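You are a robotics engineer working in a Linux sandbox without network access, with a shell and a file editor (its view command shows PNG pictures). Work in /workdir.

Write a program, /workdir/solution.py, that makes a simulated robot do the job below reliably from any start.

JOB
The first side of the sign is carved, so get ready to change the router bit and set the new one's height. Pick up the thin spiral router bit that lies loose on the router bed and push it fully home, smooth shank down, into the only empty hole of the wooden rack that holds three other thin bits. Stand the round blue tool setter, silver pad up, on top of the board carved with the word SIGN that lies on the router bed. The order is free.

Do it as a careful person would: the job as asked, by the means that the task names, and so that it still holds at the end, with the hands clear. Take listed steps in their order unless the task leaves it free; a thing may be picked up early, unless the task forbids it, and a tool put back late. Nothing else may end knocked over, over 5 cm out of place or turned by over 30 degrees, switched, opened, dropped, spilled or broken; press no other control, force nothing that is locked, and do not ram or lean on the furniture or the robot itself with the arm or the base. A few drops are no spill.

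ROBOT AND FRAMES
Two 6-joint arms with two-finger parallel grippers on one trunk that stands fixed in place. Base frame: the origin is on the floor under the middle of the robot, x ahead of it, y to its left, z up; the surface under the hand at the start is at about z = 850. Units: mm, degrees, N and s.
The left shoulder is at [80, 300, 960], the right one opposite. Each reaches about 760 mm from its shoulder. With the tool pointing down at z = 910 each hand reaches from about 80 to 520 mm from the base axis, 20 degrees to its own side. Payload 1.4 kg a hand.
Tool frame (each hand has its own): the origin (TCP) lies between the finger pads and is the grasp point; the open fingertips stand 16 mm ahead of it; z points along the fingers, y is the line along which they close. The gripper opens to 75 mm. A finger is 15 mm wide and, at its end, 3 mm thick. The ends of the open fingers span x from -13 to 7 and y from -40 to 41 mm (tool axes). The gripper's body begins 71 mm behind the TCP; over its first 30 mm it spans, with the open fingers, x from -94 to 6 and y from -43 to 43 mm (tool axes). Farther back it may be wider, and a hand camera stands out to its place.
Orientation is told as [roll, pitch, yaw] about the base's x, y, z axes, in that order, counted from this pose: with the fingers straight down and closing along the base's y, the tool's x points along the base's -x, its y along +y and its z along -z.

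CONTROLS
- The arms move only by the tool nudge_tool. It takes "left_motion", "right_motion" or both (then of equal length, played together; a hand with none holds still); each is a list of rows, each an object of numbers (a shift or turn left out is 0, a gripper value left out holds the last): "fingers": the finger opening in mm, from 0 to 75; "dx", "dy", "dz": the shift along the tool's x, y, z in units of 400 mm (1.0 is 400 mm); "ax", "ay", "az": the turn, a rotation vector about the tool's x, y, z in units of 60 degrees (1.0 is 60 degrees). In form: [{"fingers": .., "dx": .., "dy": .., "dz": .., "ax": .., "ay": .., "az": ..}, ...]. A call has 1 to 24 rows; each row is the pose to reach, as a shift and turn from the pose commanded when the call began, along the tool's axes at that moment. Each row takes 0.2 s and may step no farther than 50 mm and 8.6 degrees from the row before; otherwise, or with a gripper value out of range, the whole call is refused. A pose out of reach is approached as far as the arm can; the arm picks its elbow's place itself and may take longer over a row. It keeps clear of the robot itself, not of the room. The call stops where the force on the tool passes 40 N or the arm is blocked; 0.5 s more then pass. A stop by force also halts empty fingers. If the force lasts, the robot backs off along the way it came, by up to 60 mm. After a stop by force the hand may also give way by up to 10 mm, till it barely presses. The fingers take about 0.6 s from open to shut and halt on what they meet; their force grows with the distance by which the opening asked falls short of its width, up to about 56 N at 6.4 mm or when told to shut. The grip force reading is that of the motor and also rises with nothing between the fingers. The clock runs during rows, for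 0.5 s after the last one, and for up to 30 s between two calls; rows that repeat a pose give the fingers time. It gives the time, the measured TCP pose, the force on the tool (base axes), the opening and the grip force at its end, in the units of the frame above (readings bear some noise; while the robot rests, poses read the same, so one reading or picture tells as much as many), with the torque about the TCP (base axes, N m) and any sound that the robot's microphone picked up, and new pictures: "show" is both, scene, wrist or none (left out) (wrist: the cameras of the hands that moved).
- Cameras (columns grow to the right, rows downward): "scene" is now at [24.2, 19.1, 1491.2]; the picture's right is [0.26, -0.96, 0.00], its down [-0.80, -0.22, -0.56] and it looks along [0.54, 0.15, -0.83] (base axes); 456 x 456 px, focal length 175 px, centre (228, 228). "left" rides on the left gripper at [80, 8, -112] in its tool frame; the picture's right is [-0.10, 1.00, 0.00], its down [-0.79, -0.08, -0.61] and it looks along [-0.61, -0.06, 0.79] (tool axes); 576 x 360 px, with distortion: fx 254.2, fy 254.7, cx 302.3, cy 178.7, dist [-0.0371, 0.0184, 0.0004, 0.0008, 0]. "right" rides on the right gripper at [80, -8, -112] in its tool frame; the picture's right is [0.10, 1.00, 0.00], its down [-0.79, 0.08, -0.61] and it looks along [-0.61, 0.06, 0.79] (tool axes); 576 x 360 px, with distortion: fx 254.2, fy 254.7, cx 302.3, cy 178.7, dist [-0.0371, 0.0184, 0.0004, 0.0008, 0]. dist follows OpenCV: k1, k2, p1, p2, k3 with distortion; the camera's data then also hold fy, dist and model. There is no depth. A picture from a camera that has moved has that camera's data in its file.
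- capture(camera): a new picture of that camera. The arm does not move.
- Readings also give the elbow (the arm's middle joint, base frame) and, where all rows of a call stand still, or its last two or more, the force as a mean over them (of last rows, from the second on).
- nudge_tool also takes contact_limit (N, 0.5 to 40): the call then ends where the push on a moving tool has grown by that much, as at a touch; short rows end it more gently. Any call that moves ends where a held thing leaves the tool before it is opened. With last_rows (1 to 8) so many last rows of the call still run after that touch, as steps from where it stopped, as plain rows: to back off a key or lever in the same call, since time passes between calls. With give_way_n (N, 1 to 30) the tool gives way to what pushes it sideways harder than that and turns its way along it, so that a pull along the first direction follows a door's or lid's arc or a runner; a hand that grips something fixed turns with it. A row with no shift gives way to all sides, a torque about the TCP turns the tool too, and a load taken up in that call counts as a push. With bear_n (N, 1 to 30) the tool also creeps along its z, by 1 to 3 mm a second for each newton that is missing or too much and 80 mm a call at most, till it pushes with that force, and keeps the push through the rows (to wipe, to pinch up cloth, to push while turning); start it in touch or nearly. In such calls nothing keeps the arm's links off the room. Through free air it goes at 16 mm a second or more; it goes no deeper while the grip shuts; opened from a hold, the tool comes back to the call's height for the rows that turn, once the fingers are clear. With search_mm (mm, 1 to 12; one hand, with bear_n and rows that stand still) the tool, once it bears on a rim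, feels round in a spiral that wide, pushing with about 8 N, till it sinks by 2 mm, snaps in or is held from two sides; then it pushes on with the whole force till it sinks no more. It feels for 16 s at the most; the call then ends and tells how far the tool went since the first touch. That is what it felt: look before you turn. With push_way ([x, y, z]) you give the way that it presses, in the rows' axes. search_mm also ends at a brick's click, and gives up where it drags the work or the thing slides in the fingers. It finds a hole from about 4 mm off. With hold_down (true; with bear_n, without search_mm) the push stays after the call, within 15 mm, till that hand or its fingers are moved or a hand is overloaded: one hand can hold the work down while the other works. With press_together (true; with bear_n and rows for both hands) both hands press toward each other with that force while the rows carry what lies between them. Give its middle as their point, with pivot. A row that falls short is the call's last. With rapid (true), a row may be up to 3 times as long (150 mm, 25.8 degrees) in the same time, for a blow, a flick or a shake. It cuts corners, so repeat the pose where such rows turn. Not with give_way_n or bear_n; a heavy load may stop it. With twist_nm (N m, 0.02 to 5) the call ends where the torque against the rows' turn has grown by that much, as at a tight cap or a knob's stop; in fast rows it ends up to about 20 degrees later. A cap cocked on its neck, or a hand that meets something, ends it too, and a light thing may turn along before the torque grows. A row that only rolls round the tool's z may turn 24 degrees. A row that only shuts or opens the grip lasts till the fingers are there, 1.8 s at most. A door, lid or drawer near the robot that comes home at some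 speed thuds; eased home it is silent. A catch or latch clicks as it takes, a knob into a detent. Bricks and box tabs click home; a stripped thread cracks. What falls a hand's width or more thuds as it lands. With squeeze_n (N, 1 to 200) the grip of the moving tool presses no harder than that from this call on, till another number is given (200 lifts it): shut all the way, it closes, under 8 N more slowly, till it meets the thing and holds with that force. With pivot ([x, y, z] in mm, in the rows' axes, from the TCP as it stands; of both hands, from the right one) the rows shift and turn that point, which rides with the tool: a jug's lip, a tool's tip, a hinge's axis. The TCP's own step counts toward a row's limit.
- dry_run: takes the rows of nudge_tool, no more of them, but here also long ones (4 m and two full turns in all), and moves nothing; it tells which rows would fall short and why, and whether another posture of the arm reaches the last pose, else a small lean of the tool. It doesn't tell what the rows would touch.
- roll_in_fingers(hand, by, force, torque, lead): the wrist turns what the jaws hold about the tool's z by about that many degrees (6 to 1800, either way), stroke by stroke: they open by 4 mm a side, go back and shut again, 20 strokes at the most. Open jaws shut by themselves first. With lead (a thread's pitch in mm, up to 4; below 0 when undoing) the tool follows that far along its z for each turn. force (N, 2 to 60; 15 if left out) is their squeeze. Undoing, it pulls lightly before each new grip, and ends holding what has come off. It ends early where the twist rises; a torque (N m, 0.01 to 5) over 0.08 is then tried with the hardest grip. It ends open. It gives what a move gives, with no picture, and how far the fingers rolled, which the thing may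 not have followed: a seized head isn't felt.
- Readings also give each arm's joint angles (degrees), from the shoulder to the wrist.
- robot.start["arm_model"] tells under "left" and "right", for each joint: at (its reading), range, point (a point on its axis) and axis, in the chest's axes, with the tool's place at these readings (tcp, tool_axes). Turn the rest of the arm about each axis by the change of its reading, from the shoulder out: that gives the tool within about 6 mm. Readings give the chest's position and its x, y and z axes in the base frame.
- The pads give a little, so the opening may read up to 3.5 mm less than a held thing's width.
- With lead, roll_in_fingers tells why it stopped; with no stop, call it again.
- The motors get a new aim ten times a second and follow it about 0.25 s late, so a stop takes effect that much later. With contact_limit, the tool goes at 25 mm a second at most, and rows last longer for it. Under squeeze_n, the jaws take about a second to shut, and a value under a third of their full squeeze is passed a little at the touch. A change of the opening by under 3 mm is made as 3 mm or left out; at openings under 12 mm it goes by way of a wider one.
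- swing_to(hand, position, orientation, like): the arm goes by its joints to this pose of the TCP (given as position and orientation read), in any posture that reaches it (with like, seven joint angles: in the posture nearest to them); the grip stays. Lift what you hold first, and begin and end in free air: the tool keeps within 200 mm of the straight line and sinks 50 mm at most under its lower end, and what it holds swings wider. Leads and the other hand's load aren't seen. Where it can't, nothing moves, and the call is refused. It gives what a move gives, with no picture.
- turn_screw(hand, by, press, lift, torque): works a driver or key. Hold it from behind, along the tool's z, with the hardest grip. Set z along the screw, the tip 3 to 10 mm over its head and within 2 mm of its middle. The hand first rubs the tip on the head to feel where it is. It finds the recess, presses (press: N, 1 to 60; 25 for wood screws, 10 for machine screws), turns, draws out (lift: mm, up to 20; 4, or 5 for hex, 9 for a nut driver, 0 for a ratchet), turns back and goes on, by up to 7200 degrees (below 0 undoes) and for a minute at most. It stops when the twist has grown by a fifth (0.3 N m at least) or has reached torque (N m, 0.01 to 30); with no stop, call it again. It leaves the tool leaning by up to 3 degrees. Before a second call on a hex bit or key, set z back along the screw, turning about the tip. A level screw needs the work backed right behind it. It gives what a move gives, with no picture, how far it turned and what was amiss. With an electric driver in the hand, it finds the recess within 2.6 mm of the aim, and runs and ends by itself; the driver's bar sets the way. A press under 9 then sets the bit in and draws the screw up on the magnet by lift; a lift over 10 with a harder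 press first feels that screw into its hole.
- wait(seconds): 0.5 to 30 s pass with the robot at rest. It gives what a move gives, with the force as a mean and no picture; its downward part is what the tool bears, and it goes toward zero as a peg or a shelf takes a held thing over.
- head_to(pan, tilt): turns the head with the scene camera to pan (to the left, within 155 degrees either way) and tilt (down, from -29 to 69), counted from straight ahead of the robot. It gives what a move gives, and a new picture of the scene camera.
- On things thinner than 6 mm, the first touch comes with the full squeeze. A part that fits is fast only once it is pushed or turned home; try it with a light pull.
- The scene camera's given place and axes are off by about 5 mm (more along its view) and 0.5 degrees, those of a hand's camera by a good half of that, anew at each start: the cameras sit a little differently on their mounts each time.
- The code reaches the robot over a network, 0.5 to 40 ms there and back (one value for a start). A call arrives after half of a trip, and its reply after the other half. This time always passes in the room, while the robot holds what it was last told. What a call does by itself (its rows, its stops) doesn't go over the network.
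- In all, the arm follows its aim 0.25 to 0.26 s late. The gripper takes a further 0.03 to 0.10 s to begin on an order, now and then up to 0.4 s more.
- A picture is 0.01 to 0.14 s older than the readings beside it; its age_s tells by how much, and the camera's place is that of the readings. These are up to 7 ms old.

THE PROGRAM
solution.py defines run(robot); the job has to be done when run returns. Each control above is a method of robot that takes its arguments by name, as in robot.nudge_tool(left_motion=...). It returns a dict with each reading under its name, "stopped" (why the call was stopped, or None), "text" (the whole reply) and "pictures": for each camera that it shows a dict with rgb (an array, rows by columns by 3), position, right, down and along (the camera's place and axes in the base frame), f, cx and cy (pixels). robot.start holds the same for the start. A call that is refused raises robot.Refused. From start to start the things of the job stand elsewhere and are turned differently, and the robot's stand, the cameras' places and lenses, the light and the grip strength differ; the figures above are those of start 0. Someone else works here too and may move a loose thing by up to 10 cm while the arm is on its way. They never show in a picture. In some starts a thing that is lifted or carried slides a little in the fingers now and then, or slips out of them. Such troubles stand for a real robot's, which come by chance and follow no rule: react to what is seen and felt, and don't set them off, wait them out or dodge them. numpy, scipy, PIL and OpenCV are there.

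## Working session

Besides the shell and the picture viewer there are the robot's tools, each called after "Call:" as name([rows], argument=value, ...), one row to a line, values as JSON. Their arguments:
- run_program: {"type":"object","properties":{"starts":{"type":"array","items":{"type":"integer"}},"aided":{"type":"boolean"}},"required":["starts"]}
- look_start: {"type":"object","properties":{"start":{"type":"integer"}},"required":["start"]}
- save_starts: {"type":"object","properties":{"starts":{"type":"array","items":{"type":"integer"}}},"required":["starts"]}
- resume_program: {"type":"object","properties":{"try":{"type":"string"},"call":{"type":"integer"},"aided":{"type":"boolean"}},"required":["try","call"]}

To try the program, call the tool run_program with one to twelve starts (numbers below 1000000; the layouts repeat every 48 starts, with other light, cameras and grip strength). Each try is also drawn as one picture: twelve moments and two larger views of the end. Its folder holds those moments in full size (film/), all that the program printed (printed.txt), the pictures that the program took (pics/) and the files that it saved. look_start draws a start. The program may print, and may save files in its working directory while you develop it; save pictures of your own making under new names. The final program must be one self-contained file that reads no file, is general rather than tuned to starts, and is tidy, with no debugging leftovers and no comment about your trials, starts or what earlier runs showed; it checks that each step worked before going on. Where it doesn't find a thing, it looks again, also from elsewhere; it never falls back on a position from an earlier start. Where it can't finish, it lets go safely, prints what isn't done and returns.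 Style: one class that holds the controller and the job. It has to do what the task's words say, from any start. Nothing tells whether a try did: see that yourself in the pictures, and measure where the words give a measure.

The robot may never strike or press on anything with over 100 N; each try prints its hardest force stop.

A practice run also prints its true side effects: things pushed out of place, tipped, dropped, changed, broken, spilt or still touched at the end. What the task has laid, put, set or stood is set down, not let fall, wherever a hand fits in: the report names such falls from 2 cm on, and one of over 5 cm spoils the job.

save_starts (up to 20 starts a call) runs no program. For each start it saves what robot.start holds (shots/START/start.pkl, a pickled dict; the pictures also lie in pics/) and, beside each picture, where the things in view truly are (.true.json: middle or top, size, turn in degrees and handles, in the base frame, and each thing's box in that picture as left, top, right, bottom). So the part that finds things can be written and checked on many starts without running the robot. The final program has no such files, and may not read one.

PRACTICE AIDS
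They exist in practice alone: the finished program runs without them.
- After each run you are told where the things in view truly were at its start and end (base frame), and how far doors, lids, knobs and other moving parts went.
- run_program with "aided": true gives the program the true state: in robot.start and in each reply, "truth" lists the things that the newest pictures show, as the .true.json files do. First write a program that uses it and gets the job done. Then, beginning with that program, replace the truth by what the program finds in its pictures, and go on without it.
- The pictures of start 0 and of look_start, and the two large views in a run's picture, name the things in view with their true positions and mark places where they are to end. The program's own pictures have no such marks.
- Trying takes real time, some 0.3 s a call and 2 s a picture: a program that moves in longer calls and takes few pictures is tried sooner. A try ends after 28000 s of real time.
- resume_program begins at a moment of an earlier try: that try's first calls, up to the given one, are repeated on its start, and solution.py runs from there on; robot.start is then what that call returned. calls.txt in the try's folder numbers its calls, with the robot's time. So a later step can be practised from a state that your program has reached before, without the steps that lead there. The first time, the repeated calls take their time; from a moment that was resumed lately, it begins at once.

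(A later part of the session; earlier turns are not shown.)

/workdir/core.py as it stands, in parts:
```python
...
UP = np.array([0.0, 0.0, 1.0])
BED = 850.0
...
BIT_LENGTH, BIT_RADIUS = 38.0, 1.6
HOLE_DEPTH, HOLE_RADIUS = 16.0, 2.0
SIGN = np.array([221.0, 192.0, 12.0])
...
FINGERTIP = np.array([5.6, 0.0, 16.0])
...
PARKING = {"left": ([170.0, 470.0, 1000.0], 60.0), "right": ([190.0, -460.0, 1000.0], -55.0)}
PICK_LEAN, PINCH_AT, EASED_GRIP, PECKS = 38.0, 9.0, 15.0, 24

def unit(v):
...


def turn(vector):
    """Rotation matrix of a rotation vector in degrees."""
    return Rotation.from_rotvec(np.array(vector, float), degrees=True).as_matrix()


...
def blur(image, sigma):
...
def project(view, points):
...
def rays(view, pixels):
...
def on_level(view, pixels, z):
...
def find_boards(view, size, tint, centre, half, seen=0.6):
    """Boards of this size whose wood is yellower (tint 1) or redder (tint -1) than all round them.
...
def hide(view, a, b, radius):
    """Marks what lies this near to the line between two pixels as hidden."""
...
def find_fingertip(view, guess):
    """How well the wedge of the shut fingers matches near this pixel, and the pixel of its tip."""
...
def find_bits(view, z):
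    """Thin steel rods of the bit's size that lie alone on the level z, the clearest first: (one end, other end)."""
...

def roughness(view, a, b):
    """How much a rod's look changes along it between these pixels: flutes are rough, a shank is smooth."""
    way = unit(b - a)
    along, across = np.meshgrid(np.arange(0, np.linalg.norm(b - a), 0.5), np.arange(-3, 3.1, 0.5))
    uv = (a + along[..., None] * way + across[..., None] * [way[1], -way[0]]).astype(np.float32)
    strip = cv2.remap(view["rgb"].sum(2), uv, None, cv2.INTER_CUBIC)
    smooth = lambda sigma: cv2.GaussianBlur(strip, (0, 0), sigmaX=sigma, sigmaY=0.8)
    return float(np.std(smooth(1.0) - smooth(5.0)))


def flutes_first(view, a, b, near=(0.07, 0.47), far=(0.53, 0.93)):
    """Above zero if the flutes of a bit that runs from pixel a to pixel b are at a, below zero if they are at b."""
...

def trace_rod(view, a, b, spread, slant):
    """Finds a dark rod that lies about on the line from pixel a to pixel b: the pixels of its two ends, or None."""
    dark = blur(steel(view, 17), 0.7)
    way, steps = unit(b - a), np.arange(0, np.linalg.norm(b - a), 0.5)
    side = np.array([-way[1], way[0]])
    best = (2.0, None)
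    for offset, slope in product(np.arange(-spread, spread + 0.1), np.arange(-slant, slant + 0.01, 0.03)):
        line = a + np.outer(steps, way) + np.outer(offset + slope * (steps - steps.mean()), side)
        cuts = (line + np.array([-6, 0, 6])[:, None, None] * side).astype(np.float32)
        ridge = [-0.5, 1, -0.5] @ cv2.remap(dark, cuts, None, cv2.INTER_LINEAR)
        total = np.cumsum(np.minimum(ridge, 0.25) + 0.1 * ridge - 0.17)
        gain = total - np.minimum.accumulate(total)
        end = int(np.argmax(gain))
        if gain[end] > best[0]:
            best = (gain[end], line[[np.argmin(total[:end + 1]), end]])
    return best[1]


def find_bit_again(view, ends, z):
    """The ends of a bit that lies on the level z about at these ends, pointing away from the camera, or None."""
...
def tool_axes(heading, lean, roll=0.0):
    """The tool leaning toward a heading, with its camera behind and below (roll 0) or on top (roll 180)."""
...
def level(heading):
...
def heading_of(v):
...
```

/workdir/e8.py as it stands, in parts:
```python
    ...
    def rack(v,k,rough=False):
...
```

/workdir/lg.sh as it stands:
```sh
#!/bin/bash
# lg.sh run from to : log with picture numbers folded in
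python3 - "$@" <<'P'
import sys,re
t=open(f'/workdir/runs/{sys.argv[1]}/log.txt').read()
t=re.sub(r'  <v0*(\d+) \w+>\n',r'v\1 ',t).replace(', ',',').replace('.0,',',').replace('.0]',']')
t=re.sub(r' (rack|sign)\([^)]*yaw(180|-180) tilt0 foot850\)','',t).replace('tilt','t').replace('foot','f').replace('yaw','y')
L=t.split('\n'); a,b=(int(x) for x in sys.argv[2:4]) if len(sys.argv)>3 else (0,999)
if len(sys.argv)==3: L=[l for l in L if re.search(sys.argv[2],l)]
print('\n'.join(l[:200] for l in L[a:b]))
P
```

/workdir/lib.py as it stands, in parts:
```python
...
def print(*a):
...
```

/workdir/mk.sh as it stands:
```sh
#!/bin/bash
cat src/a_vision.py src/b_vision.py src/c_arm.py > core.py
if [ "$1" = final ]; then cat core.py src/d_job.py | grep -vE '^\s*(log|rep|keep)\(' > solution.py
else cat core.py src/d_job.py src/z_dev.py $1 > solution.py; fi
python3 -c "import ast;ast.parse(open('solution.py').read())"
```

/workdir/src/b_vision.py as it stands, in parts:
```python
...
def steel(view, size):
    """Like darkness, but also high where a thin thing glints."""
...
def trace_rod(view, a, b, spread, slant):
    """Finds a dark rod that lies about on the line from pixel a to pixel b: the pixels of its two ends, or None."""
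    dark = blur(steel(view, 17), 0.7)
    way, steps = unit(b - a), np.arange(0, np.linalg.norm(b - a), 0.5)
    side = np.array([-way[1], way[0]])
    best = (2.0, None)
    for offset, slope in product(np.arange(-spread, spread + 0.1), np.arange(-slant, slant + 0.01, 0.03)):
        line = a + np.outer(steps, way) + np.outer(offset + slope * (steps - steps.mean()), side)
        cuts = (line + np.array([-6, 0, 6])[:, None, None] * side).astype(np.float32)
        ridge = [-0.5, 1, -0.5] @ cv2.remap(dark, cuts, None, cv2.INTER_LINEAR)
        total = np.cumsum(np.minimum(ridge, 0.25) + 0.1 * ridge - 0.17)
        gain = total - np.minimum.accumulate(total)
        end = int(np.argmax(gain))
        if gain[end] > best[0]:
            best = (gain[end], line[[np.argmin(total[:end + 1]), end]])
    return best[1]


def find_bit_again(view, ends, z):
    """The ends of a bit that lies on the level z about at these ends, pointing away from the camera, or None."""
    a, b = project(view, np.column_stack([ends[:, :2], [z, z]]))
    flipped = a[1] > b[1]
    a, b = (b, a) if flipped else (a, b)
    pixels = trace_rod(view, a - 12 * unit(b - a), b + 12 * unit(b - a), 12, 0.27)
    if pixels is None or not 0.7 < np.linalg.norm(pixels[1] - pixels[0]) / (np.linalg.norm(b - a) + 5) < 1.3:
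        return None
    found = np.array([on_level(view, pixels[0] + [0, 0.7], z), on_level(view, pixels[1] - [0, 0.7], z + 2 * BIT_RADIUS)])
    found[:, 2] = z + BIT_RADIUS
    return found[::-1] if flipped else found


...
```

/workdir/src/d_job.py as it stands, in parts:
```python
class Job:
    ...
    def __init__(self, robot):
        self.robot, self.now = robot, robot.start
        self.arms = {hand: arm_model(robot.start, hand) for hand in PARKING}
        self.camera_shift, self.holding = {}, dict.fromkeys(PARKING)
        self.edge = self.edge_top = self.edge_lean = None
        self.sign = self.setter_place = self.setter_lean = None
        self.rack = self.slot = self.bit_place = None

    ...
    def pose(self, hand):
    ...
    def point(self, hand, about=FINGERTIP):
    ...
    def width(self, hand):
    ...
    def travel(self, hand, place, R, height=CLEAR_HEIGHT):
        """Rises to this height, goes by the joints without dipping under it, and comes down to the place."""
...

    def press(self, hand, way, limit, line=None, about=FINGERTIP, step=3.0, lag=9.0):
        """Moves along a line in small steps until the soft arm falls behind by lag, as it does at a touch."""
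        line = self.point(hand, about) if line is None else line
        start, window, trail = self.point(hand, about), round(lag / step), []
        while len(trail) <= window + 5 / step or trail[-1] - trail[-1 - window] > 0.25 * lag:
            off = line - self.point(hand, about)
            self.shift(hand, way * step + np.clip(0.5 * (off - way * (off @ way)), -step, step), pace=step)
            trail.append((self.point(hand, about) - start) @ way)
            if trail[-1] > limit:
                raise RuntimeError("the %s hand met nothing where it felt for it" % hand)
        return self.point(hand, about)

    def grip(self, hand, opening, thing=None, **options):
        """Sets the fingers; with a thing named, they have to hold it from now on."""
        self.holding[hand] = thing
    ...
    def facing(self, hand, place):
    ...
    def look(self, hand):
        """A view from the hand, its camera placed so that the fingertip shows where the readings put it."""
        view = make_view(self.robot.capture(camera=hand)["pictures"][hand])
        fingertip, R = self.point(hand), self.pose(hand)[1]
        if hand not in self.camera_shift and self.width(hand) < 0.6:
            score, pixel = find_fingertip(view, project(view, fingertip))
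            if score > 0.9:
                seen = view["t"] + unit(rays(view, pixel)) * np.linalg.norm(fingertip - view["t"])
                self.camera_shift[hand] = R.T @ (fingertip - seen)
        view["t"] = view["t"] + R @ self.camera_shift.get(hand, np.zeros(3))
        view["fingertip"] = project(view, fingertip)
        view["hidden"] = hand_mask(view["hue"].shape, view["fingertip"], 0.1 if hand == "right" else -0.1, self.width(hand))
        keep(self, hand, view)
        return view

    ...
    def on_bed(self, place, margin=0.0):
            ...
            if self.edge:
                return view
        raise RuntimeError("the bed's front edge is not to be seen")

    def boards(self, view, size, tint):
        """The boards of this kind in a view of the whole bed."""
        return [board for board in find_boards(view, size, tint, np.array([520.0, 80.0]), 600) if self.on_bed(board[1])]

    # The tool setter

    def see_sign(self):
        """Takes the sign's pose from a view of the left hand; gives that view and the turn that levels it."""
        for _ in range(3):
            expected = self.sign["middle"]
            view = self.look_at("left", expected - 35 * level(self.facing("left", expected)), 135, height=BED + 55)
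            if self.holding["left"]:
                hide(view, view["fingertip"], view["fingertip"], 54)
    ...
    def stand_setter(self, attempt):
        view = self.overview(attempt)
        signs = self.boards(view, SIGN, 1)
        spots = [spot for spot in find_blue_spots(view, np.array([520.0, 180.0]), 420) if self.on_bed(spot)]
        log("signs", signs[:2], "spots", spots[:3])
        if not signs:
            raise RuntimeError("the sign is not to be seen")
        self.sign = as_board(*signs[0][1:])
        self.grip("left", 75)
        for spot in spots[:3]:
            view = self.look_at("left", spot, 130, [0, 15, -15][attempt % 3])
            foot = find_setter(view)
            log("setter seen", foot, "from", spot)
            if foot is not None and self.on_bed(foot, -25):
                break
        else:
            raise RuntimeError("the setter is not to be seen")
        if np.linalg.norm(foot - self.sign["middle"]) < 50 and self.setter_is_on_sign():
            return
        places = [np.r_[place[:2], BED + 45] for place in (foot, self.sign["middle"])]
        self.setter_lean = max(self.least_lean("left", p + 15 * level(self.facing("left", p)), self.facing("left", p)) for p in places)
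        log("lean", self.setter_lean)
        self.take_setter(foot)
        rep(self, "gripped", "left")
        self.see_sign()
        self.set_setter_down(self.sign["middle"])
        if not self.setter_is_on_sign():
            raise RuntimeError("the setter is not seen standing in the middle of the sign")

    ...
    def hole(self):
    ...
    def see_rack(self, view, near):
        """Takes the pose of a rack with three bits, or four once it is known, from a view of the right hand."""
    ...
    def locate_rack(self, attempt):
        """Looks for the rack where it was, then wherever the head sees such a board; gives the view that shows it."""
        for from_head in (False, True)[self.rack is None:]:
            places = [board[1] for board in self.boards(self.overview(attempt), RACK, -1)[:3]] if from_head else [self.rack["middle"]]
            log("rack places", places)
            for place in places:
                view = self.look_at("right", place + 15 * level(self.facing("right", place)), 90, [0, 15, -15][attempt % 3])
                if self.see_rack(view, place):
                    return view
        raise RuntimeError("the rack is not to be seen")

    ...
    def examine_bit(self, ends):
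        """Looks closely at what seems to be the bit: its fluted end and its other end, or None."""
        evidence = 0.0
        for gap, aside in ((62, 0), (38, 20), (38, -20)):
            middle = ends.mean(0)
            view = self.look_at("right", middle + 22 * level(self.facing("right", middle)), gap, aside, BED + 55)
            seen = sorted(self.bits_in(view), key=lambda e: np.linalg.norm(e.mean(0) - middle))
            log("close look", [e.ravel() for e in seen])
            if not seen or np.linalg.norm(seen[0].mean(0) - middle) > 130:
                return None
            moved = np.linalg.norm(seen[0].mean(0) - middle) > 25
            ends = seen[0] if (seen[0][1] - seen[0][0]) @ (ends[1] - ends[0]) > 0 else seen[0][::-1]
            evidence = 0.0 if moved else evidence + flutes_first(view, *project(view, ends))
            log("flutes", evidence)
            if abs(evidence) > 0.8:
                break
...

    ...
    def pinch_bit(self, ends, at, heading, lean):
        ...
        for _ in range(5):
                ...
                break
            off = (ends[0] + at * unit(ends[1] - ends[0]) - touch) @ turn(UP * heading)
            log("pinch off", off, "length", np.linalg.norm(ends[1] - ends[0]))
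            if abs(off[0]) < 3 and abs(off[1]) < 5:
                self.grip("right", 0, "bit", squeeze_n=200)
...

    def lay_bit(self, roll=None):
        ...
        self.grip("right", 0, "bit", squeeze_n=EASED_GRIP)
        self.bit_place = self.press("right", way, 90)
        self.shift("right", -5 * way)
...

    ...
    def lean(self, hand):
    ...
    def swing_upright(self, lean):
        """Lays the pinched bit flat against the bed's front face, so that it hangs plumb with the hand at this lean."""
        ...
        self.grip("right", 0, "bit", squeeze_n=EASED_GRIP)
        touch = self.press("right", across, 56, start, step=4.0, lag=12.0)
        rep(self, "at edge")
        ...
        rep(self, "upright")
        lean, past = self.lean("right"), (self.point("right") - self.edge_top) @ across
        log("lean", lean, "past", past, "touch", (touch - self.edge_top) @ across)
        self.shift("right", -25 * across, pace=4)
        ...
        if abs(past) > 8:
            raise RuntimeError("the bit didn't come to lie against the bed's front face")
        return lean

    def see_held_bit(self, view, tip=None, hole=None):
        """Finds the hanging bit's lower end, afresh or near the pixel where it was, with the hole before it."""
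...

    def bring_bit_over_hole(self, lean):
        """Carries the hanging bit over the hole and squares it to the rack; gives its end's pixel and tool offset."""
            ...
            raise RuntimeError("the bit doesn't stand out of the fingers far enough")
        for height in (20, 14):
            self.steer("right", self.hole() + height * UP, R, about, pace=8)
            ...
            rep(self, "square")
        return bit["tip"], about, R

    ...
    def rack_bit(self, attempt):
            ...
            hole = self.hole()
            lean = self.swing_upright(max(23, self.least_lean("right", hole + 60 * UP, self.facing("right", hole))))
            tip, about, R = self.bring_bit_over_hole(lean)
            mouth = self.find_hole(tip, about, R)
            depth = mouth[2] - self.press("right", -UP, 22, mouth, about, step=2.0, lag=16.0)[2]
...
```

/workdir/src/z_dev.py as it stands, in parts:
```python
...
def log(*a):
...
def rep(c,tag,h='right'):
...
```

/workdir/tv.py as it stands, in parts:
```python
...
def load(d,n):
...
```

```bash
cd /workdir && cat > t20.py <<'E'
from tv import *
ims=[]
for d,n in [('021_start0',12),('021_start0',15),('022_start0',19),('021_start3',73),('022_start3',23)]:
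    v=load(d,n); ft=v['ft']; print(v['fingertip'],find_fingertip(v,v['fingertip']),(v['t']-ft)@v['Rt'],v['t'][2]-ft[2])
    im=cv2.resize(v['rgb'][115:185,270:340,::-1],None,fx=4,fy=4,interpolation=cv2.INTER_CUBIC); im=(255*(im.clip(0,255)/255)**.7).astype(np.uint8)
    P=lambda p:tuple(np.round((p-[270,115]+.5)*4).astype(int).tolist())
    for s in (-1,0,1): cv2.circle(im,P(project(v,ft+v['Rt'][:,1]*s*v['now']['right_grip_width']/2)),2,(0,0,255),-1)
    if n!=12:
        e=find_bit_again(v,ft+np.array([[-9,0,0],[29,0,0]])@turn(UP*heading_of(v['Rt'][:,2])).T,ft[2])
        for p in project(v,e): cv2.circle(im,P(p),2,(0,255,0),-1)
        for x in (-10,10,20,30): cv2.circle(im,P(project(v,ft+[x,6,0])),1,(255,0,0),-1)
    ims.append(im)
cv2.imwrite('v/a.png',np.hstack(ims))
E
python3 t20.py
```

```text
[307.6 141.7] (0.7367553114891052, array([308.4, 145.4])) [  72.2  -10.  -129.1] 129.12753490499404
[307.7 141.6] (0.3435530662536621, array([308.8, 125.6])) [  72.1   -9.8 -128.9] 53.73221163010203
[308.3 142.2] (0.3704815208911896, array([310.4, 125.6])) [  72.3  -10.3 -128.7] 56.44230680222074
[303.4 142. ] (0.3048480153083801, array([303.8, 125.6])) [  72.7   -7.9 -128.2] 52.91808717573474
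[302.3 143.1] (0.26705431938171387, array([304.2, 126.6])) [  73.3   -7.2 -128.1] 52.936645681435834
```

View /workdir/v/a.png

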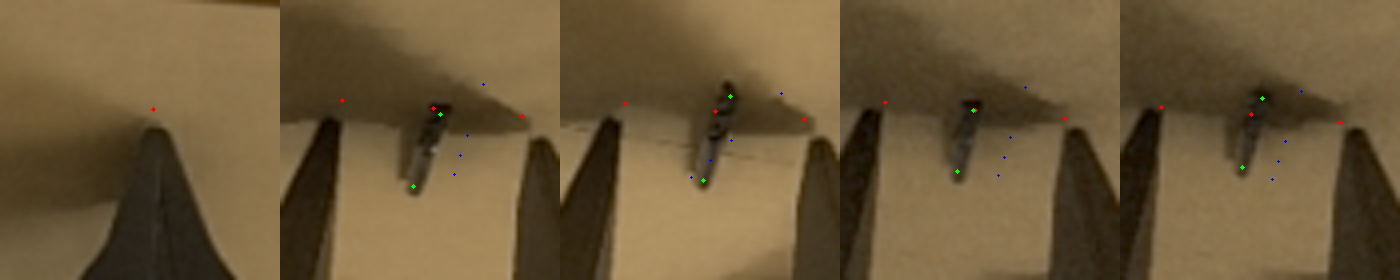

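```bash
cd /workdir && cat > t21.py <<'E'
from tv import *
ims=[]
for d,ns in [('021_start0',(9,10,11,12,13,14)),('022_start3',(15,16,17,18,19,20))]:
  row=[]
  for n in ns:
    v=load(d,n); ft=v['ft']; s,p=find_fingertip(v,v['fingertip']); print(n,round(ft[2]),v['fingertip'],round(s,2),p,v['now']['right_grip_width'],end=' | ')
    im=cv2.resize(v['rgb'][130:170,285:325,::-1],None,fx=5,fy=5,interpolation=cv2.INTER_CUBIC); row.append((255*(im.clip(0,255)/255)**.7).astype(np.uint8))
  ims.append(np.hstack(row)); print()
cv2.imwrite('v/a.png',np.vstack(ims))
E
python3 t21.py
```

```text
9 957 [307.6 141.6] 0.98 [307.6 141.6] 0.0 | 10 910 [307.5 141.1] 0.98 [308.8 144.8] 0.0 | 11 891 [307.4 141.1] 0.98 [308.8 144.8] 0.0 | 12 849 [307.6 141.7] 0.74 [308.4 145.4] 0.0 | 13 941 [307.5 141.4] 0.98 [308.8 144.8] 0.0 | 14 911 [307.5 141.6] 0.98 [308.8 144.8] 0.0 | 
15 912 [302.8 142.6] 0.98 [302.8 142.6] 0.0 | 16 890 [303.3 142.4] 0.98 [302.8 142.4] 0.0 | 17 889 [302.1 142.2] 0.98 [302.6 142.4] 0.0 | 18 850 [302.3 142.1] 0.82 [302.4 142.6] 0.0 | 19 943 [302.6 141.6] 0.98 [302.6 142.6] 0.0 | 20 913 [302.9 142.1] 0.98 [302.6 142.6] 0.0 | 
```

View /workdir/v/a.png

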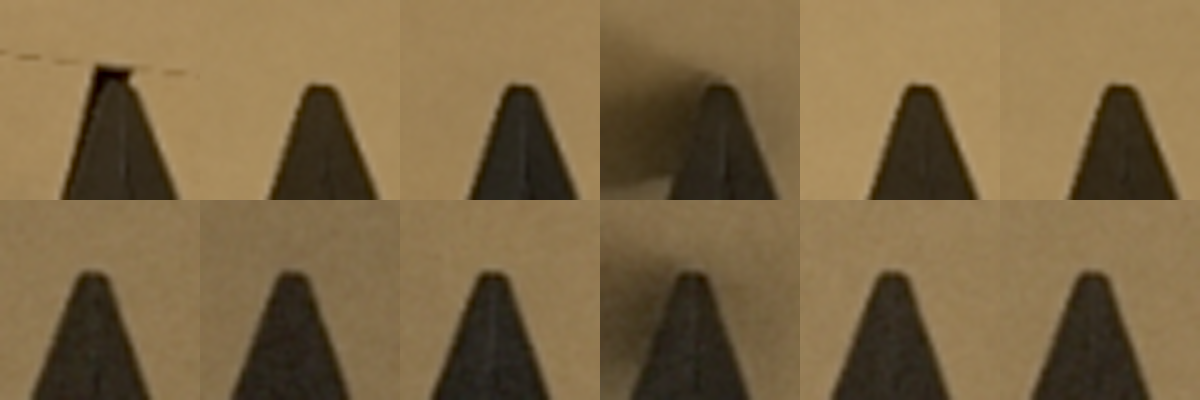

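```bash
cd /workdir && grep -E '^(before|push|pitch|firm)' runs/018_start3/log.txt | awk '{$0=substr($0,1,130)}1' | sed -E 's/ F \[[^]]*\]//; s/rack.*//; s/ +/ /g'; python3 - <<'E'
s=open('src/b_vision.py').read()
def sub(a,b):
    global s
    assert a in s,a
    s=s.replace(a,b,1)
sub('''    dark = blur(steel(view, 17), 0.7)
    way, steps''','''    layers = blur(view["rgb"] @ np.float32([[1, 1], [1, 0], [0, -1]]), 0.7)
    way, steps''')
sub('''        ridge = [-0.5, 1, -0.5] @ cv2.remap(dark, cuts, None, cv2.INTER_LINEAR)
        total = np.cumsum(np.minimum(ridge, 0.25) + 0.1 * ridge - 0.17)
''','''        left, rod, right = cv2.remap(layers, cuts, None, cv2.INTER_LINEAR)
        ridge = ([1.0, 0.9] - 2 * rod / np.maximum(left + right, [40, 20])).max(1)
        total = np.cumsum(np.minimum(ridge, 0.35) + 0.1 * ridge - 0.25)
''')
sub('''    found = np.array([on_level(view, pixels[0] + [0, 0.7], z), on_level(view, pixels[1] - [0, 0.7], z + 2 * BIT_RADIUS)])
    found[:, 2] = z + BIT_RADIUS
''','''    found = np.array([on_level(view, pixels[0] + [0, 0.5], z), on_level(view, pixels[1] - [0, 0.5], z + 2 * BIT_RADIUS)])
    found[:, 2] = z + BIT_RADIUS
''')
open('src/b_vision.py','w').write(s)
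E
./mk.sh; sed -i 's/^    v=load(d,n); ft=v\[.ft.\]; print.*/    v=load(d,n); ft=v["ft"]; px=np.array([308.8,144.8] if d[-1]=="0" else [302.6,142.5]); v["t"]=ft-unit(rays(v,px))*np.linalg.norm(ft-v["t"])/; s/^        for p in project(v,e)/        print(d,n,(e-ft)@level(heading_of(v["Rt"][:,2])))\n&/' t20.py; python3 t20.py
```

```text
before ft [ 236. -200.2 853.2] [ 0. 0. -0.2] w 1.4 bit (246, -195, 846, 128, 833) 
push ft [ 235. -201.3 850.8] [-0.3 0.7 -0.1] w 1.9 bit (245, -196, 843, 128, 830) 
push ft [ 240.1 -200.9 851.7] [-0.1 0.4 -0.1] w 1.9 bit (251, -195, 845, 128, 831) 
push ft [ 243.9 -200.8 852.5] [-0.2 0.6 -0.1] w 1.9 bit (254, -195, 845, 129, 832) 
push ft [ 244.9 -201.5 854.2] [-0.4 1.2 0. ] w 1.9 bit (255, -196, 846, 131, 832) 
push ft [ 245.8 -202.1 854.6] [-0.4 1.8 0. ] w 1.9 bit (255, -197, 846, 132, 832) 
push ft [ 247.9 -202.3 855.2] [-0.5 2.2 -0.1] w 1.9 bit (256, -197, 846, 137, 831) 
push ft [ 251. -201.8 856.1] [-0.6 2.4 0. ] w 1.9 bit (258, -196, 846, 145, 829) 
push ft [ 254.8 -202. 855.6] [-0.5 2.3 0. ] w 1.9 bit (260, -197, 844, 153, 827) 
push ft [ 259.2 -202.1 855.7] [-0.5 2.2 0. ] w 1.9 bit (263, -197, 844, 162, 825) 
push ft [ 263.1 -201.7 855.3] [-0.5 2.4 0. ] w 1.9 bit (265, -196, 843, 169, 824) 
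push ft [ 266.1 -201.9 855.8] [-0.5 2.7 0. ] w 1.9 bit (266, -197, 843, 173, 824) 
push ft [ 270.3 -201.9 855.7] [-0.5 2.6 -0.1] w 1.9 bit (269, -197, 843, 179, 824) 
push ft [ 270.6 -201.9 855.3] [-0.5 3.4 0. ] w 1.9 bit (268, -197, 842, 179, 823) 
pitch ft [ 270.2 -201.8 854.6] [ 0. -0.5 0.3] w 1.9 bit (269, -197, 842, 178, 823) 
pitch ft [ 270.8 -202.1 853.5] [-0.1 -5.7 0.4] w 1.8 bit (269, -197, 842, 178, 823) 
pitch ft [ 271.9 -202.6 853. ] [ -0.3 -11. 0.3] w 1.8 bit (268, -197, 843, 178, 824) 
pitch ft [ 273.4 -202.9 853.7] [ -0.3 -16.1 0.7] w 1.8 bit (268, -198, 844, 177, 825) 
pitch ft [ 273.7 -203. 853.6] [ -0.9 -21.2 1.1] w 1.8 bit (268, -198, 844, 178, 825) 
firm 57.5 ft [ 273.6 -203.1 854. ] [ -0.8 -21.5 0.7] w 1.4 bit (268, -198, 845, 178, 826) 
021_start0 15 [-6.9 26.5]
022_start0 19 [-13.3  21.7]
021_start3 73 [-5.4 24.3]
022_start3 23 [-9.5 19.9]
```

```bash
cd /workdir && ./lg.sh 022_start3 'search|close|flutes|rack |TROU' | sed -n '2,19p'; python3 sv.py 022_start3 3 3 240,40,370,160 24 25 26
```

```text
v12 rack places [[913.2,-371.8,870],[430.3,-306.3,870],[635.8,-114.1,870]]
TROUBLE a place is out of the right hand's sight
v13 rack places [[429,-307,870],[979.6,-288.6,870],[881.5,-352.1,870]]
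v14 rack [[425.4,-320.6,869.9],[0.49,0.66,0.75,-0.04],[0.91,0.81,0.83,0.85],-0.048]
search None [[411.4,-181.5,851.6]]
v15 close look [[397.8,-184.5,851.6,435.8,-184.7,851.6]]
flutes 0.684
v16 close look [[399.3,-183.5,851.6,437.8,-183.9,851.6]]
flutes 2.139
v19 search None [[415.9,-184.1,851.6]]
v20 close look [[398.4,-184,851.6,436.7,-184,851.6]]
flutes 0.775
v21 close look [[399.6,-183.2,851.6,437.5,-183.2,851.6]]
flutes 1.356
TROUBLE the bit didn't come to lie against the bed's front face
rack places [[425.4,-320.6,869.9]]
v24 rack [[426.1,-318.9,870.8],[0.53,0.68,0.72,-0.07],[0.88,0.85,0.76,0.83],-0.05]
search None []
```

View /workdir/v/a.png

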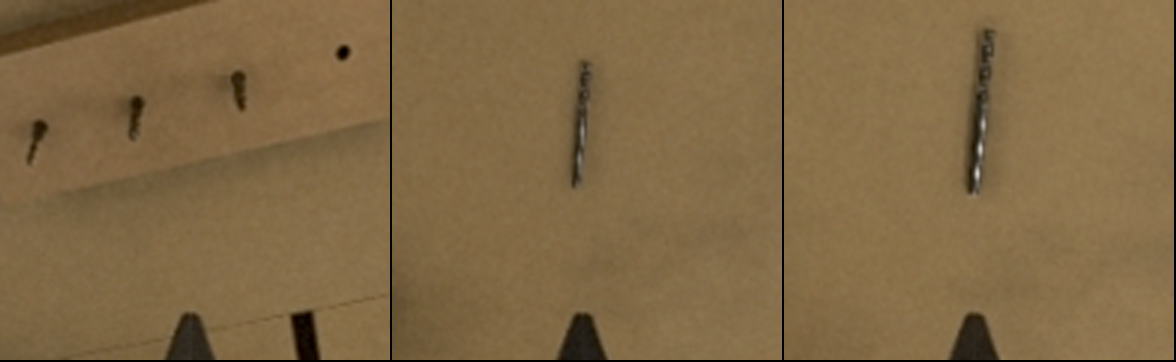

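```bash
cd /workdir && cat > t22.py <<'E'
from tv import *
import t11,os
S=[]
for nm in ('near','bit'):
  for d in sorted(glob.glob('runs/012*')):
    v,T=t11.load(f'{d}/{nm}.pkl'); B=np.array(t11.load(f'{d}/survey.pkl')[1]['bit rack']['centre'])+[-11,140,-8]
    c=[e for e in find_bits(v,BED) if np.linalg.norm((e.mean(0)-B)[:2])<45]
    if c: S.append((d[-2:]+nm,v,c[0][np.argsort(c[0][:,0])]))
for f in sorted(glob.glob('runs/02[1-9]*/v*.pkl')+glob.glob('runs/0[3-9]*/v*.pkl')):
    r=pickle.load(open(f,'rb'))
    if r['cam']!='right' or r['now']['right_grip_width']>.5 or 'spiral router bit' not in r['truth']: continue
    v=load(f,None); t=r['truth']['spiral router bit']
    if v['ft'][2]>925 or t['tilt']!=90: continue
    c=[e for e in find_bits(v,BED) if np.linalg.norm((e.mean(0)-t['centre'])[:2])<25 and np.linalg.norm(e.mean(0)-v['t'])<235]
    if c: S.append((f[5:8]+f[14:-4],v,c[0][np.argsort(c[0]@level((t['yaw']-90+90)%180-90))]))
def strip(v,e):
    a,b=project(v,e); way=unit(b-a); s=np.arange(0,38.1,.25)/38
    mid=project(v,e[0]+np.outer(s,e[1]-e[0])); k=np.linalg.norm(b-a)/38
    uv=mid[None]+np.arange(-5,5.1,.5)[:,None,None]*np.array([way[1],-way[0]])
    st=cv2.remap(v['rgb'],uv.astype(np.float32),None,cv2.INTER_CUBIC); return st
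pickle.dump([(n,strip(v,e)) for n,v,e in S],open('strips.pkl','wb'))
ims=[strip(v,e) for n,v,e in S]; ims=[(255*(i/np.median(i[[0,-1],:,0])*.75).clip(0,1)**.8).astype(np.uint8)[...,::-1] for i in ims]
while len(ims)%4: ims.append(ims[0]*0)
cv2.imwrite('v/a.png',cv2.resize(np.vstack([np.hstack(ims[i:i+4]) for i in range(0,len(ims),4)]),None,fx=2,fy=2)); print(len(S))
E
python3 t22.py
```

```text
37
```

View /workdir/v/a.png

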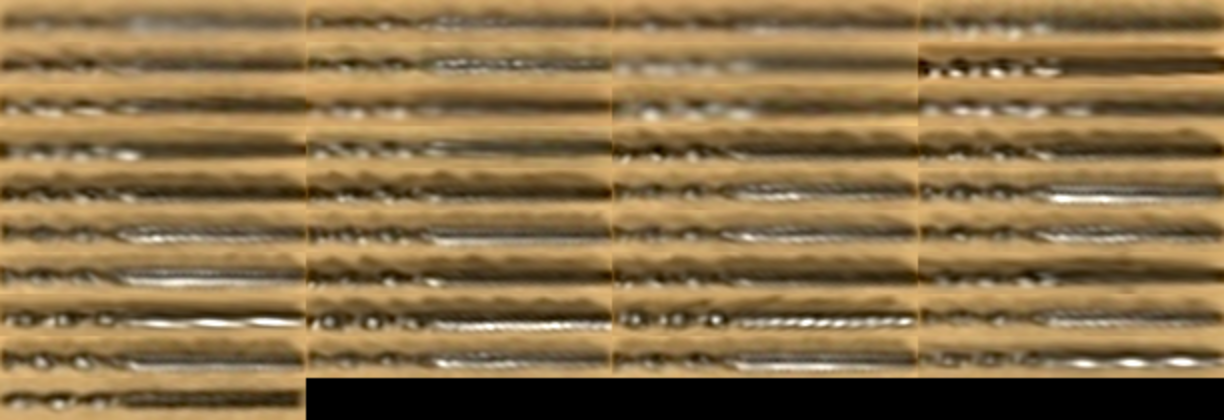

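```bash
cd /workdir && cat > t23.py <<'E'
from tv import *
S=pickle.load(open('strips.pkl','rb')); s=np.arange(0,38.1,.25)
def power(img,lo,hi,periods):
    m=(s>=lo)&(s<=hi); x=s[m]; y=img[:,m]; w=np.hanning(len(x)+16)[8:-8]
    B=np.vander(x-x.mean(),3); y=y-(B@np.linalg.lstsq(B,y.T,rcond=None)[0]).T
    return np.sqrt(np.mean([np.abs((y*w)@np.exp(2j*np.pi*x/p))**2 for p in periods]))
chans=dict(chroma=lambda t:t[...,0]-t[...,2],lum=lambda t:t.sum(2),clip=lambda t:np.minimum(t[...,2],np.median(t[[0,-1],:,2]))+t[...,0]-t[...,2])
print('period',[(p,round(np.mean([np.log(power(chans['chroma'](t),1.5,15.5,[p])/power(chans['chroma'](t),22.5,36.5,[p])) for n,t in S]),2)) for p in (3,4,4.5,5,5.5,6,7)])
for k,f in chans.items():
    r=np.array([np.log(power(f(t),1.5,15.5,[4.6,5.2])/power(f(t),22.5,36.5,[4.6,5.2])) for n,t in S]); print(k,np.sort(r)[:9],round(np.median(r),2))
E
python3 t23.py
```

```text
period [(3, np.float64(0.2)), (4, np.float64(0.72)), (4.5, np.float64(0.94)), (5, np.float64(0.92)), (5.5, np.float64(0.81)), (6, np.float64(0.67)), (7, np.float64(0.4))]
chroma [0.3 0.3 0.3 0.4 0.4 0.5 0.5 0.6 0.7] 0.92
lum [-0.8  0.2  0.4  0.5  0.5  0.6  0.6  0.6  0.7] 1.1
clip [0.5 0.5 0.6 0.6 0.6 0.7 0.7 0.8 0.8] 1.16
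```

```bash
cd /workdir && cat > ed.py <<'E'
class F:
    def __init__(s,n): s.n='/workdir/src/'+n+'.py'; s.t=open(s.n).read()
    def sub(s,a,b):
        assert a in s.t,a
        s.t=s.t.replace(a,b,1); s.save()
    def between(s,a,b,new):
        i=s.t.index(a); j=s.t.index(b,i); s.t=s.t[:i]+new+s.t[j:]; s.save()
    def save(s): open(s.n,'w').write(s.t)
A,B,C,D=F('a_vision'),F('b_vision'),F('c_arm'),F('d_job')
E
python3 - <<'E'
from ed import *
B.between('def roughness','def trace_rod','''def flutes_first(view, ends, length=BIT_LENGTH):
    """Above zero if the bit between these ends ripples at the flutes' pitch toward the first, else below zero."""
    a, b = project(view, ends)
    along, ripple = np.arange(0, 14.1, 0.25), []
    across = np.arange(-5, 5.1, 0.5)[:, None, None] * unit(b - a)[::-1] * [1, -1]
    trend = np.vander(along, 3)
    waves = np.hanning(len(along) + 16)[8:-8, None] * np.exp(2j * np.pi * along[:, None] / FLUTE_PITCHES)
    for start in (1.5, length - 15.5):
        uv = project(view, ends[0] + np.outer(start + along, ends[1] - ends[0]) / length) + across
        strip = cv2.remap(view["rgb"], uv.astype(np.float32), None, cv2.INTER_CUBIC)
        matt = strip[..., 0] - np.maximum(strip[..., 2] - np.median(strip[[0, -1], :, 2]), 0)
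        ripple.append(np.linalg.norm((matt - matt @ trend @ np.linalg.pinv(trend)) @ waves))
    return float(np.log(ripple[0] / ripple[1]))


''')
A.sub('HOLE_DEPTH, HOLE','FLUTE_PITCHES = np.array([4.6, 5.2])\nHOLE_DEPTH, HOLE')
A.sub('38.0, 9.0, 15.0, 24','38.0, 7.0, 15.0, 24')
D.sub('self.camera_shift, self.holding = {}, dict.fromkeys(PARKING)','self.holding, self.tip_pixels = dict.fromkeys(PARKING), {hand: [] for hand in PARKING}')
D.between('        fingertip, R = self.point(hand), self.pose(hand)[1]\n        if hand not in','        view["fingertip"] =','''        fingertip, pixels = self.point(hand), self.tip_pixels[hand]
        if self.width(hand) < 0.6:
            score, pixel = find_fingertip(view, project(view, fingertip))
            pixels += [pixel] * bool(score > 0.92)
        if pixels:
            lowest = sorted(pixels, key=lambda pixel: pixel[1])[len(pixels) // 2]
            view["t"] = fingertip - unit(rays(view, lowest)) * np.linalg.norm(fingertip - view["t"])
''')
D.t=D.t.replace('lowest = sorted','usual = sorted').replace('rays(view, lowest)','rays(view, usual)')
D.between('    def boards(','    # The tool setter','''    def boards(self, view, size, tint, hand):
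        """The boards of this kind on the bed and within the hand's reach, in a view of the whole bed."""
        found = find_boards(view, size, tint, self.arms[hand]["point"][1], 700)
        return [board for board in found if self.on_bed(board[1])]

''')
D.sub('self.boards(view, SIGN, 1)','self.boards(view, SIGN, 1, "left")')
D.sub('RACK, -1)[:3]','RACK, -1, "right")[:3]')
D.sub('''for gap, aside in ((62, 0), (38, 20), (38, -20)):''','''for gap, aside in ((62, 0), (38, 20), (38, -20), (30, 0)):''')
D.sub('evidence + flutes_first(view, *project(view, ends))','evidence + flutes_first(view, ends)')
D.sub('if abs(evidence) > 0.8:','if abs(evidence) > 0.9:')
D.sub('''            off = (ends[0] + at * unit(ends[1] - ends[0]) - touch) @ turn(UP * heading)
            log("pinch off", off, "length", np.linalg.norm(ends[1] - ends[0]))
''','''            log("length", np.linalg.norm(ends[1] - ends[0]))
            ends = touch + (ends - touch) * BIT_LENGTH / np.linalg.norm(ends[1] - ends[0])
            off = (ends[0] + at * unit(ends[1] - ends[0]) - touch) @ turn(UP * heading)
            log("pinch off", off)
''')
D.sub('''    def press(self, hand, way, limit, line=None, about=FINGERTIP, step=3.0, lag=9.0):
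        """Moves along a line in small steps until the soft arm falls behind by lag, as it does at a touch."""
        line = self.point(hand, about) if line is None else line
        start, window, trail = self.point(hand, about), round(lag / step), []
        while len(trail) <= window + 5 / step or trail[-1] - trail[-1 - window] > 0.25 * lag:
''','''    def press(self, hand, way, limit, line, about=FINGERTIP, step=3.0, lag=9.0, least=0.0):
        """Moves along a line in small steps until the soft arm falls behind by lag, as it does at a touch.

        Over the first part of the way (least) it pushes on against three times as much."""
        start, trail = self.point(hand, about), []
        while True:
''')
D.sub('''                raise RuntimeError("the %s hand met nothing where it felt for it" % hand)
        return self.point(hand, about)
''','''                raise RuntimeError("the %s hand met nothing where it felt for it" % hand)
            window = round(lag / step) * (3 if trail[-1] < least else 1)
            if len(trail) > window + 5 / step and trail[-1] - trail[-1 - window] < 0.25 * lag:
                return self.point(hand, about)
''')
D.sub('self.press("right", way, 90)','self.press("right", way, 90, place)')
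D.sub('step=4.0, lag=12.0)','step=4.0, lag=8.0, least=36.0)')
D.between('    def bring_bit_over_hole','        for height in (20, 14):','''    def measure_held_bit(self):
        """With the bit hanging plumb: the pixel of its lower end, and that end's place in the tool's axes."""
        view = self.look("right")
        tip = self.see_held_bit(view)["tip"]
        (p, R), sight = self.pose("right"), unit(rays(view, tip))
        plumb = R @ tool_axes(0, self.bit_lean).T @ -UP
        pinch = self.point("right") - 1.5 * np.cross(R[:, 1], plumb) * np.sign(np.cross(R[:, 1], plumb) @ R[:, 0])
        length = np.linalg.lstsq(np.column_stack([sight, -plumb]), pinch - view["t"], rcond=None)[0]
        end = view["t"] + length[0] * sight
        flutes = flutes_first(view, np.array([end - length[1] * plumb, end]), length[1])
        log("hanging", tip - view["fingertip"], "range, length", length, "flutes", flutes)
        rep(self, "hanging")
        if not 21 < length[1] < 36:
            raise RuntimeError("the bit doesn't stand out of the fingers as far as it should")
        if flutes < -0.7:
            raise RuntimeError("the bit hangs with its flutes down")
        return tip, R.T @ (end - p)

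    def bring_bit_over_hole(self, tip, about):
        """Carries the hanging bit over the hole and squares it to the rack; gives the tool's axes for that."""
        for _ in range(3):
            expected, heading = self.hole(), self.facing("right", self.hole())
            R = tool_axes(heading, self.bit_lean)
            self.travel("right", expected + 62 * UP - 15 * level(heading), R)
            view = self.look("right")
            if not self.see_rack(hide(view, tip, view["fingertip"], 7), self.rack["middle"]):
                raise RuntimeError("the rack is not seen under the bit")
            if np.linalg.norm(self.hole() - expected) < 30:
                break
        bit = self.see_held_bit(view, tip)
        log("over rack", bit["tip"] - view["fingertip"], bit["bit_dark"])
        if np.linalg.norm(bit["tip"] - tip) > 3:
            raise RuntimeError("the bit has slid in the fingers")
''')
D.sub('return bit["tip"], about, R','return R')
D.sub('''        lean, past = self.lean("right"), (self''','''        self.bit_lean, past = self.lean("right"), (self''')
D.sub('log("lean", lean, "past"','log("lean", self.bit_lean, "past"')
D.sub('''front face")
        return lean
''','''front face")
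''')
D.sub('''            lean = self.swing_upright(''','''            self.swing_upright(''')
D.sub('''            tip, about, R = self.bring_bit_over_hole(lean)
''','''            tip, about = self.measure_held_bit()
            R = self.bring_bit_over_hole(tip, about)
''')
D.sub('self.slot = self.bit_place = None','self.slot = self.bit_place = self.bit_lean = None')
D.sub('pinch = self.point("right") - 1.5 * np.cross(R[:, 1], plumb) * np.sign(np.cross(R[:, 1], plumb) @ R[:, 0])','pinch = self.point("right") - 1.5 * R[:, 0]')
E
./mk.sh
```

```text
(no output)
```

Call:
run_program(starts=[3,0], aided=true)

```text
start 3: the program ran to its end; ended at 402 s after 349 calls; force stops 0; side effects: bit on the floor; picture: runs/023_start3/film.png
truly, at the start (base frame, mm): spiral router bit middle [419.0, -180.0, 852.0], turned 90.0 degrees; front bit rack hole top [430.0, -278.0, 854.0], turned 180.0 degrees; tool setter middle [409.0, 127.0, 858.0], turned 33.0 degrees; carved sign middle [485.0, 397.0, 856.0], turned 77.0 degrees; engraving router bit middle [430.0, -306.0, 873.0], turned 180.0 degrees; bit rack middle [430.0, -320.0, 860.0], turned 180.0 degrees; ball-nose router bit middle [430.0, -334.0, 873.0], turned 180.0 degrees; tool setter pad middle [409.0, 127.0, 868.0], slid to -0.0 (shut 0.0, open 3.0); forward jog key middle [570.0, -453.0, 903.0], slid to -0.0 (shut 0.0, open 3.0); collet spanner middle [623.0, -348.0, 852.0], turned 0.0 degrees; locating pin middle [560.0, -125.0, 876.0], turned -90.0 degrees; hold-down clamp middle [611.0, 171.0, 860.0], turned 91.0 degrees; locating pin middle [590.0, -125.0, 876.0], turned -90.0 degrees; down jog key middle [566.0, -508.0, 903.0], slid to -0.0 (shut 0.0, open 3.0); right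 jog key middle [595.0, -480.0, 903.0], slid to -0.0 (shut 0.0, open 3.0); back jog key middle [620.0, -453.0, 903.0], slid to -0.0 (shut 0.0, open 3.0)
truly, at the end (base frame, mm): front bit rack hole top [430.0, -278.0, 854.0], turned 180.0 degrees; tool setter middle [478.0, 397.0, 870.0], turned 77.0 degrees; carved sign middle [485.0, 397.0, 856.0], turned 77.0 degrees; fine router bit middle [430.0, -362.0, 873.0], turned 180.0 degrees; ball-nose router bit middle [430.0, -334.0, 873.0], turned 180.0 degrees; bit rack middle [430.0, -320.0, 860.0], turned 180.0 degrees; engraving router bit middle [430.0, -306.0, 873.0], turned 180.0 degrees; tool setter pad middle [478.0, 397.0, 880.0], slid to -0.0 (shut 0.0, open 3.0); down jog key middle [566.0, -508.0, 903.0], slid to -0.0 (shut 0.0, open 3.0); forward jog key middle [570.0, -453.0, 903.0], slid to -0.0 (shut 0.0, open 3.0); program dial middle [585.0, -565.0, 909.0], turned to 180.0 degrees (shut 0.0, open 180.0); right jog key middle [595.0, -480.0, 903.0], slid to -0.0 (shut 0.0, open 3.0); left jog key middle [595.0, -426.0, 903.0], slid to -0.0 (shut 0.0, open 3.0); back jog key middle [620.0, -453.0, 903.0], slid to -0.0 (shut 0.0, open 3.0)
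truly, parts that move: tool setter pad slides from 0 (shut) to 3 (open) mm: -0 at the start, -0 to -0 on the way, -0 at the end; forward jog key slides from 0 (shut) to 3 (open) mm: -0 at the start, -0 to -0 on the way, -0 at the end; down jog key slides from 0 (shut) to 3 (open) mm: -0 at the start, -0 to -0 on the way, -0 at the end; right jog key slides from 0 (shut) to 3 (open) mm: -0 at the start, -0 to -0 on the way, -0 at the end; back jog key slides from 0 (shut) to 3 (open) mm: -0 at the start, -0 to -0 on the way, -0 at the end; program dial turns from 0 (shut) to 180 (open) degrees: 180 at the start, 180 to 180 on the way, 180 at the end; up jog key slides from 0 (shut) to 3 (open) mm: -0 at the start, -0 to -0 on the way, -0 at the end; left jog key slides from 0 (shut) to 3 (open) mm: -0 at the start, -0 to -0 on the way, -0 at the end
Not done: the spiral bit is not home in the rack (the loose bit is not to be seen).

start 0: the program ran to its end; ended at 360 s after 340 calls; force stops 0; side effects: bit was not pressed home; picture: runs/023_start0/film.png
truly, at the start (base frame, mm): front bit rack hole top [530.0, -228.0, 854.0], turned 180.0 degrees; tool setter middle [623.0, 185.0, 858.0], turned 68.0 degrees; carved sign middle [537.0, 498.0, 856.0], turned -120.0 degrees; ball-nose router bit middle [530.0, -284.0, 873.0], turned 180.0 degrees; bit rack middle [530.0, -270.0, 860.0], turned 180.0 degrees; engraving router bit middle [530.0, -256.0, 873.0], turned 180.0 degrees; down jog key middle [666.0, -458.0, 903.0], slid to -0.0 (shut 0.0, open 3.0); hold-down clamp middle [711.0, 221.0, 860.0], turned 91.0 degrees; collet spanner middle [723.0, -298.0, 852.0], turned 0.0 degrees; locating pin middle [660.0, -75.0, 876.0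], turned -90.0 degrees; program dial middle [685.0, -515.0, 909.0], turned to 180.0 degrees (shut 0.0, open 180.0); locating pin middle [690.0, -75.0, 876.0], turned -90.0 degrees; pin block middle [705.0, -75.0, 860.0], turned -90.0 degrees; locating pin middle [720.0, -75.0, 876.0], turned -90.0 degrees; marker pen middle [794.0, -178.0, 859.0], turned -84.0 degrees; locating pin middle [750.0, -75.0, 876.0], turned -90.0 degrees
truly, at the end (base frame, mm): front bit rack hole top [530.0, -228.0, 854.0], turned 180.0 degrees; tool setter middle [540.0, 496.0, 870.0], turned 104.0 degrees; carved sign middle [537.0, 498.0, 856.0], turned -120.0 degrees; tool setter pad middle [540.0, 496.0, 880.0], slid to -0.0 (shut 0.0, open 3.0); fine router bit middle [530.0, -312.0, 873.0], turned 180.0 degrees; ball-nose router bit middle [530.0, -284.0, 873.0], turned 180.0 degrees; bit rack middle [530.0, -270.0, 860.0], turned 180.0 degrees
truly, parts that move: down jog key slides from 0 (shut) to 3 (open) mm: -0 at the start, -0 to -0 on the way, -0 at the end; program dial turns from 0 (shut) to 180 (open) degrees: 180 at the start, 180 to 180 on the way, 180 at the end; tool setter pad slides from 0 (shut) to 3 (open) mm: -0 at the start, -0 to -0 on the way, -0 at the end; power switch turns from 0 (shut) to 90 (open) degrees: 0 at the start, 0 to 0 on the way, 0 at the end; emergency stop button slides from 0 (shut) to 8 (open) mm: 0 at the start, 0 to 0 on the way, 0 at the end; forward jog key slides from 0 (shut) to 3 (open) mm: -0 at the start, -0 to -0 on the way, -0 at the end; left jog key slides from 0 (shut) to 3 (open) mm: -0 at the start, -0 to -0 on the way, -0 at the end; right jog key slides from 0 (shut) to 3 (open) mm: -0 at the start, -0 to -0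 on the way, -0 at the end
Not done: the spiral bit is not home in the rack (the bit doesn't stand out of the fingers as far as it should).
```

```bash
cd /workdir && ./lg.sh 023_start3 'pinch|edge|upright|lean|TROU|laid|at bit|hang|rack \[\[.*\]\]|over rack|tilt|square|top|peck|trouble' | sed -n '4,24p'; echo; ./lg.sh 023_start0 'pinch|e edge|t edge|upright|lean|TROU|laid|hang|over rack|tilt|square|top|peck' | head -26
```

```text
lean 6
v16 edge [[268.5,-220.1,850],1] from [273.5,-220,850]
v17 edge [[270.5,-220.1,849.4],1] touch [286.7,-219.7,849.4]
v20  [162s] at bit ft [405.4,-184.4,843.4] [-0.5,-39.1,-0.1] w 25.9  bit(419,-180,852 y90 t90 f850)
pinch off [5.2,0.66,2.09]
v21  [180s] at bit ft [411.1,-184.1,843.3] [0.5,-38.9,-0.1] w 25.9  bit(419,-180,852 y90 t90 f850)
pinch off [-2.21,0.91,2.05]
 [182s] pinched ft [416.5,-185.5,843] [0,-40.4,-0.1] w 1.4  bit(426,-183,852 y89 t89 f849)
 [188s] before edge ft [228.1,-220.5,851.6] [0.1,0.3,0.2] w 1.4  bit(237,-216,845 y75 t129 f832)
 [205s] at edge ft [270.4,-220,853.8] [-0.3,5,0.3] w 1.9  bit(268,-215,843 y67 t178 f824)
TROUBLE the right arm stopped: stopped in row 2 (right hand): the held thing left the tool; the commanded pose is now the measured one
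 [212s] trouble ft [290.3,-219.4,855.4] [-0.1,-28.6,0.6] w 0.0  bit(130,-249,65 y157 t67 f56)
TROUBLE the loose bit is not to be seen
 [301s] trouble ft [403.6,148.9,947.5] [0.3,-32.8,54] w 0.0  bit(-352,-522,1 y100 t90 f-1)
TROUBLE the loose bit is not to be seen
 [394s] trouble ft [404.5,148,950.1] [0.2,-33,53.9] w 0.0  bit(-352,-522,1 y100 t90 f-1)

lean 32
pinch off [2.1,2.79,1.77]
 [129s] pinched ft [510.7,-134.9,849.7] [-0.5,-39.9,-1.2] w 1.3  bit(522,-136,852 y89 t89 f849)
 [135s] before edge ft [329.1,-220.2,853.1] [0,0.3,0.2] w 1.3  bit(340,-218,846 y76 t129 f832)
 [151s] at edge ft [370.7,-220.7,853.8] [-0.6,3.6,0.1] w 1.8  bit(368,-218,841 y67 t178 f822)
 [159s] upright ft [373.7,-222.1,851.3] [-0.4,-26.2,0.5] w 1.3  bit(368,-220,839 y67 t178 f820)
lean 26.202 past 2.99 touch -0.043
v16 hanging [3.4,-47.8] range,length [173.4,38.6] flutes 2.855
 [163s] hanging ft [360.2,-220,937.4] [-0.2,-28.9,0.2] w 1.3  bit(355,-218,925 y67 t177 f906)
TROUBLE the bit doesn't stand out of the fingers as far as it should
 [178s] laid ft [461,-214.1,913.4] [0.1,-37.9,12.6] w 15.6  bit(445,-216,851 y104 t90 f849)
pinch off [2.49,5.06,1.8]
pinch off [-0.05,-1.59,1.83]
 [225s] pinched ft [438.5,-220,847] [-1,-40,13.6] w 1.3  bit(447,-218,852 y105 t90 f849)
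 [231s] before edge ft [328.4,-219.9,852.4] [-0.1,0.4,0] w 1.3  bit(337,-218,847 y73 t130 f833)
 [249s] at edge ft [371,-220,853.7] [-0.7,5.3,-0.1] w 1.8  bit(368,-217,844 y67 t178 f825)
 [257s] upright ft [375.6,-220.8,849.1] [-0.3,-24.7,0.6] w 1.3  bit(368,-218,840 y67 t176 f821)
lean 24.702 past 4.849 touch 0.296
v22 hanging [5,-44.9] range,length [172.8,37] flutes 2.443
 [260s] hanging ft [368.6,-220.6,936.5] [-0.5,-28.9,0.4] w 1.3  bit(362,-218,927 y67 t175 f908)
TROUBLE the bit doesn't stand out of the fingers as far as it should
 [277s] laid ft [458.2,-214.4,911.3] [0,-37.9,12.9] w 15.6  bit(440,-216,851 y110 t90 f849)
pinch off [2.65,3.89,1.73]
 [306s] pinched ft [432.4,-226.1,846.8] [-1.1,-39.6,20.4] w 1.3  bit(446,-221,851 y108 t90 f849)
 [312s] before edge ft [329,-220.2,851.6] [-0.1,0,0] w 1.3  bit(341,-219,843 y146 t130 f829)
 [328s] at edge ft [370.5,-220.4,853.5] [-0.5,3.5,0] w 1.8  bit(368,-217,839 y158 t177 f820)
```

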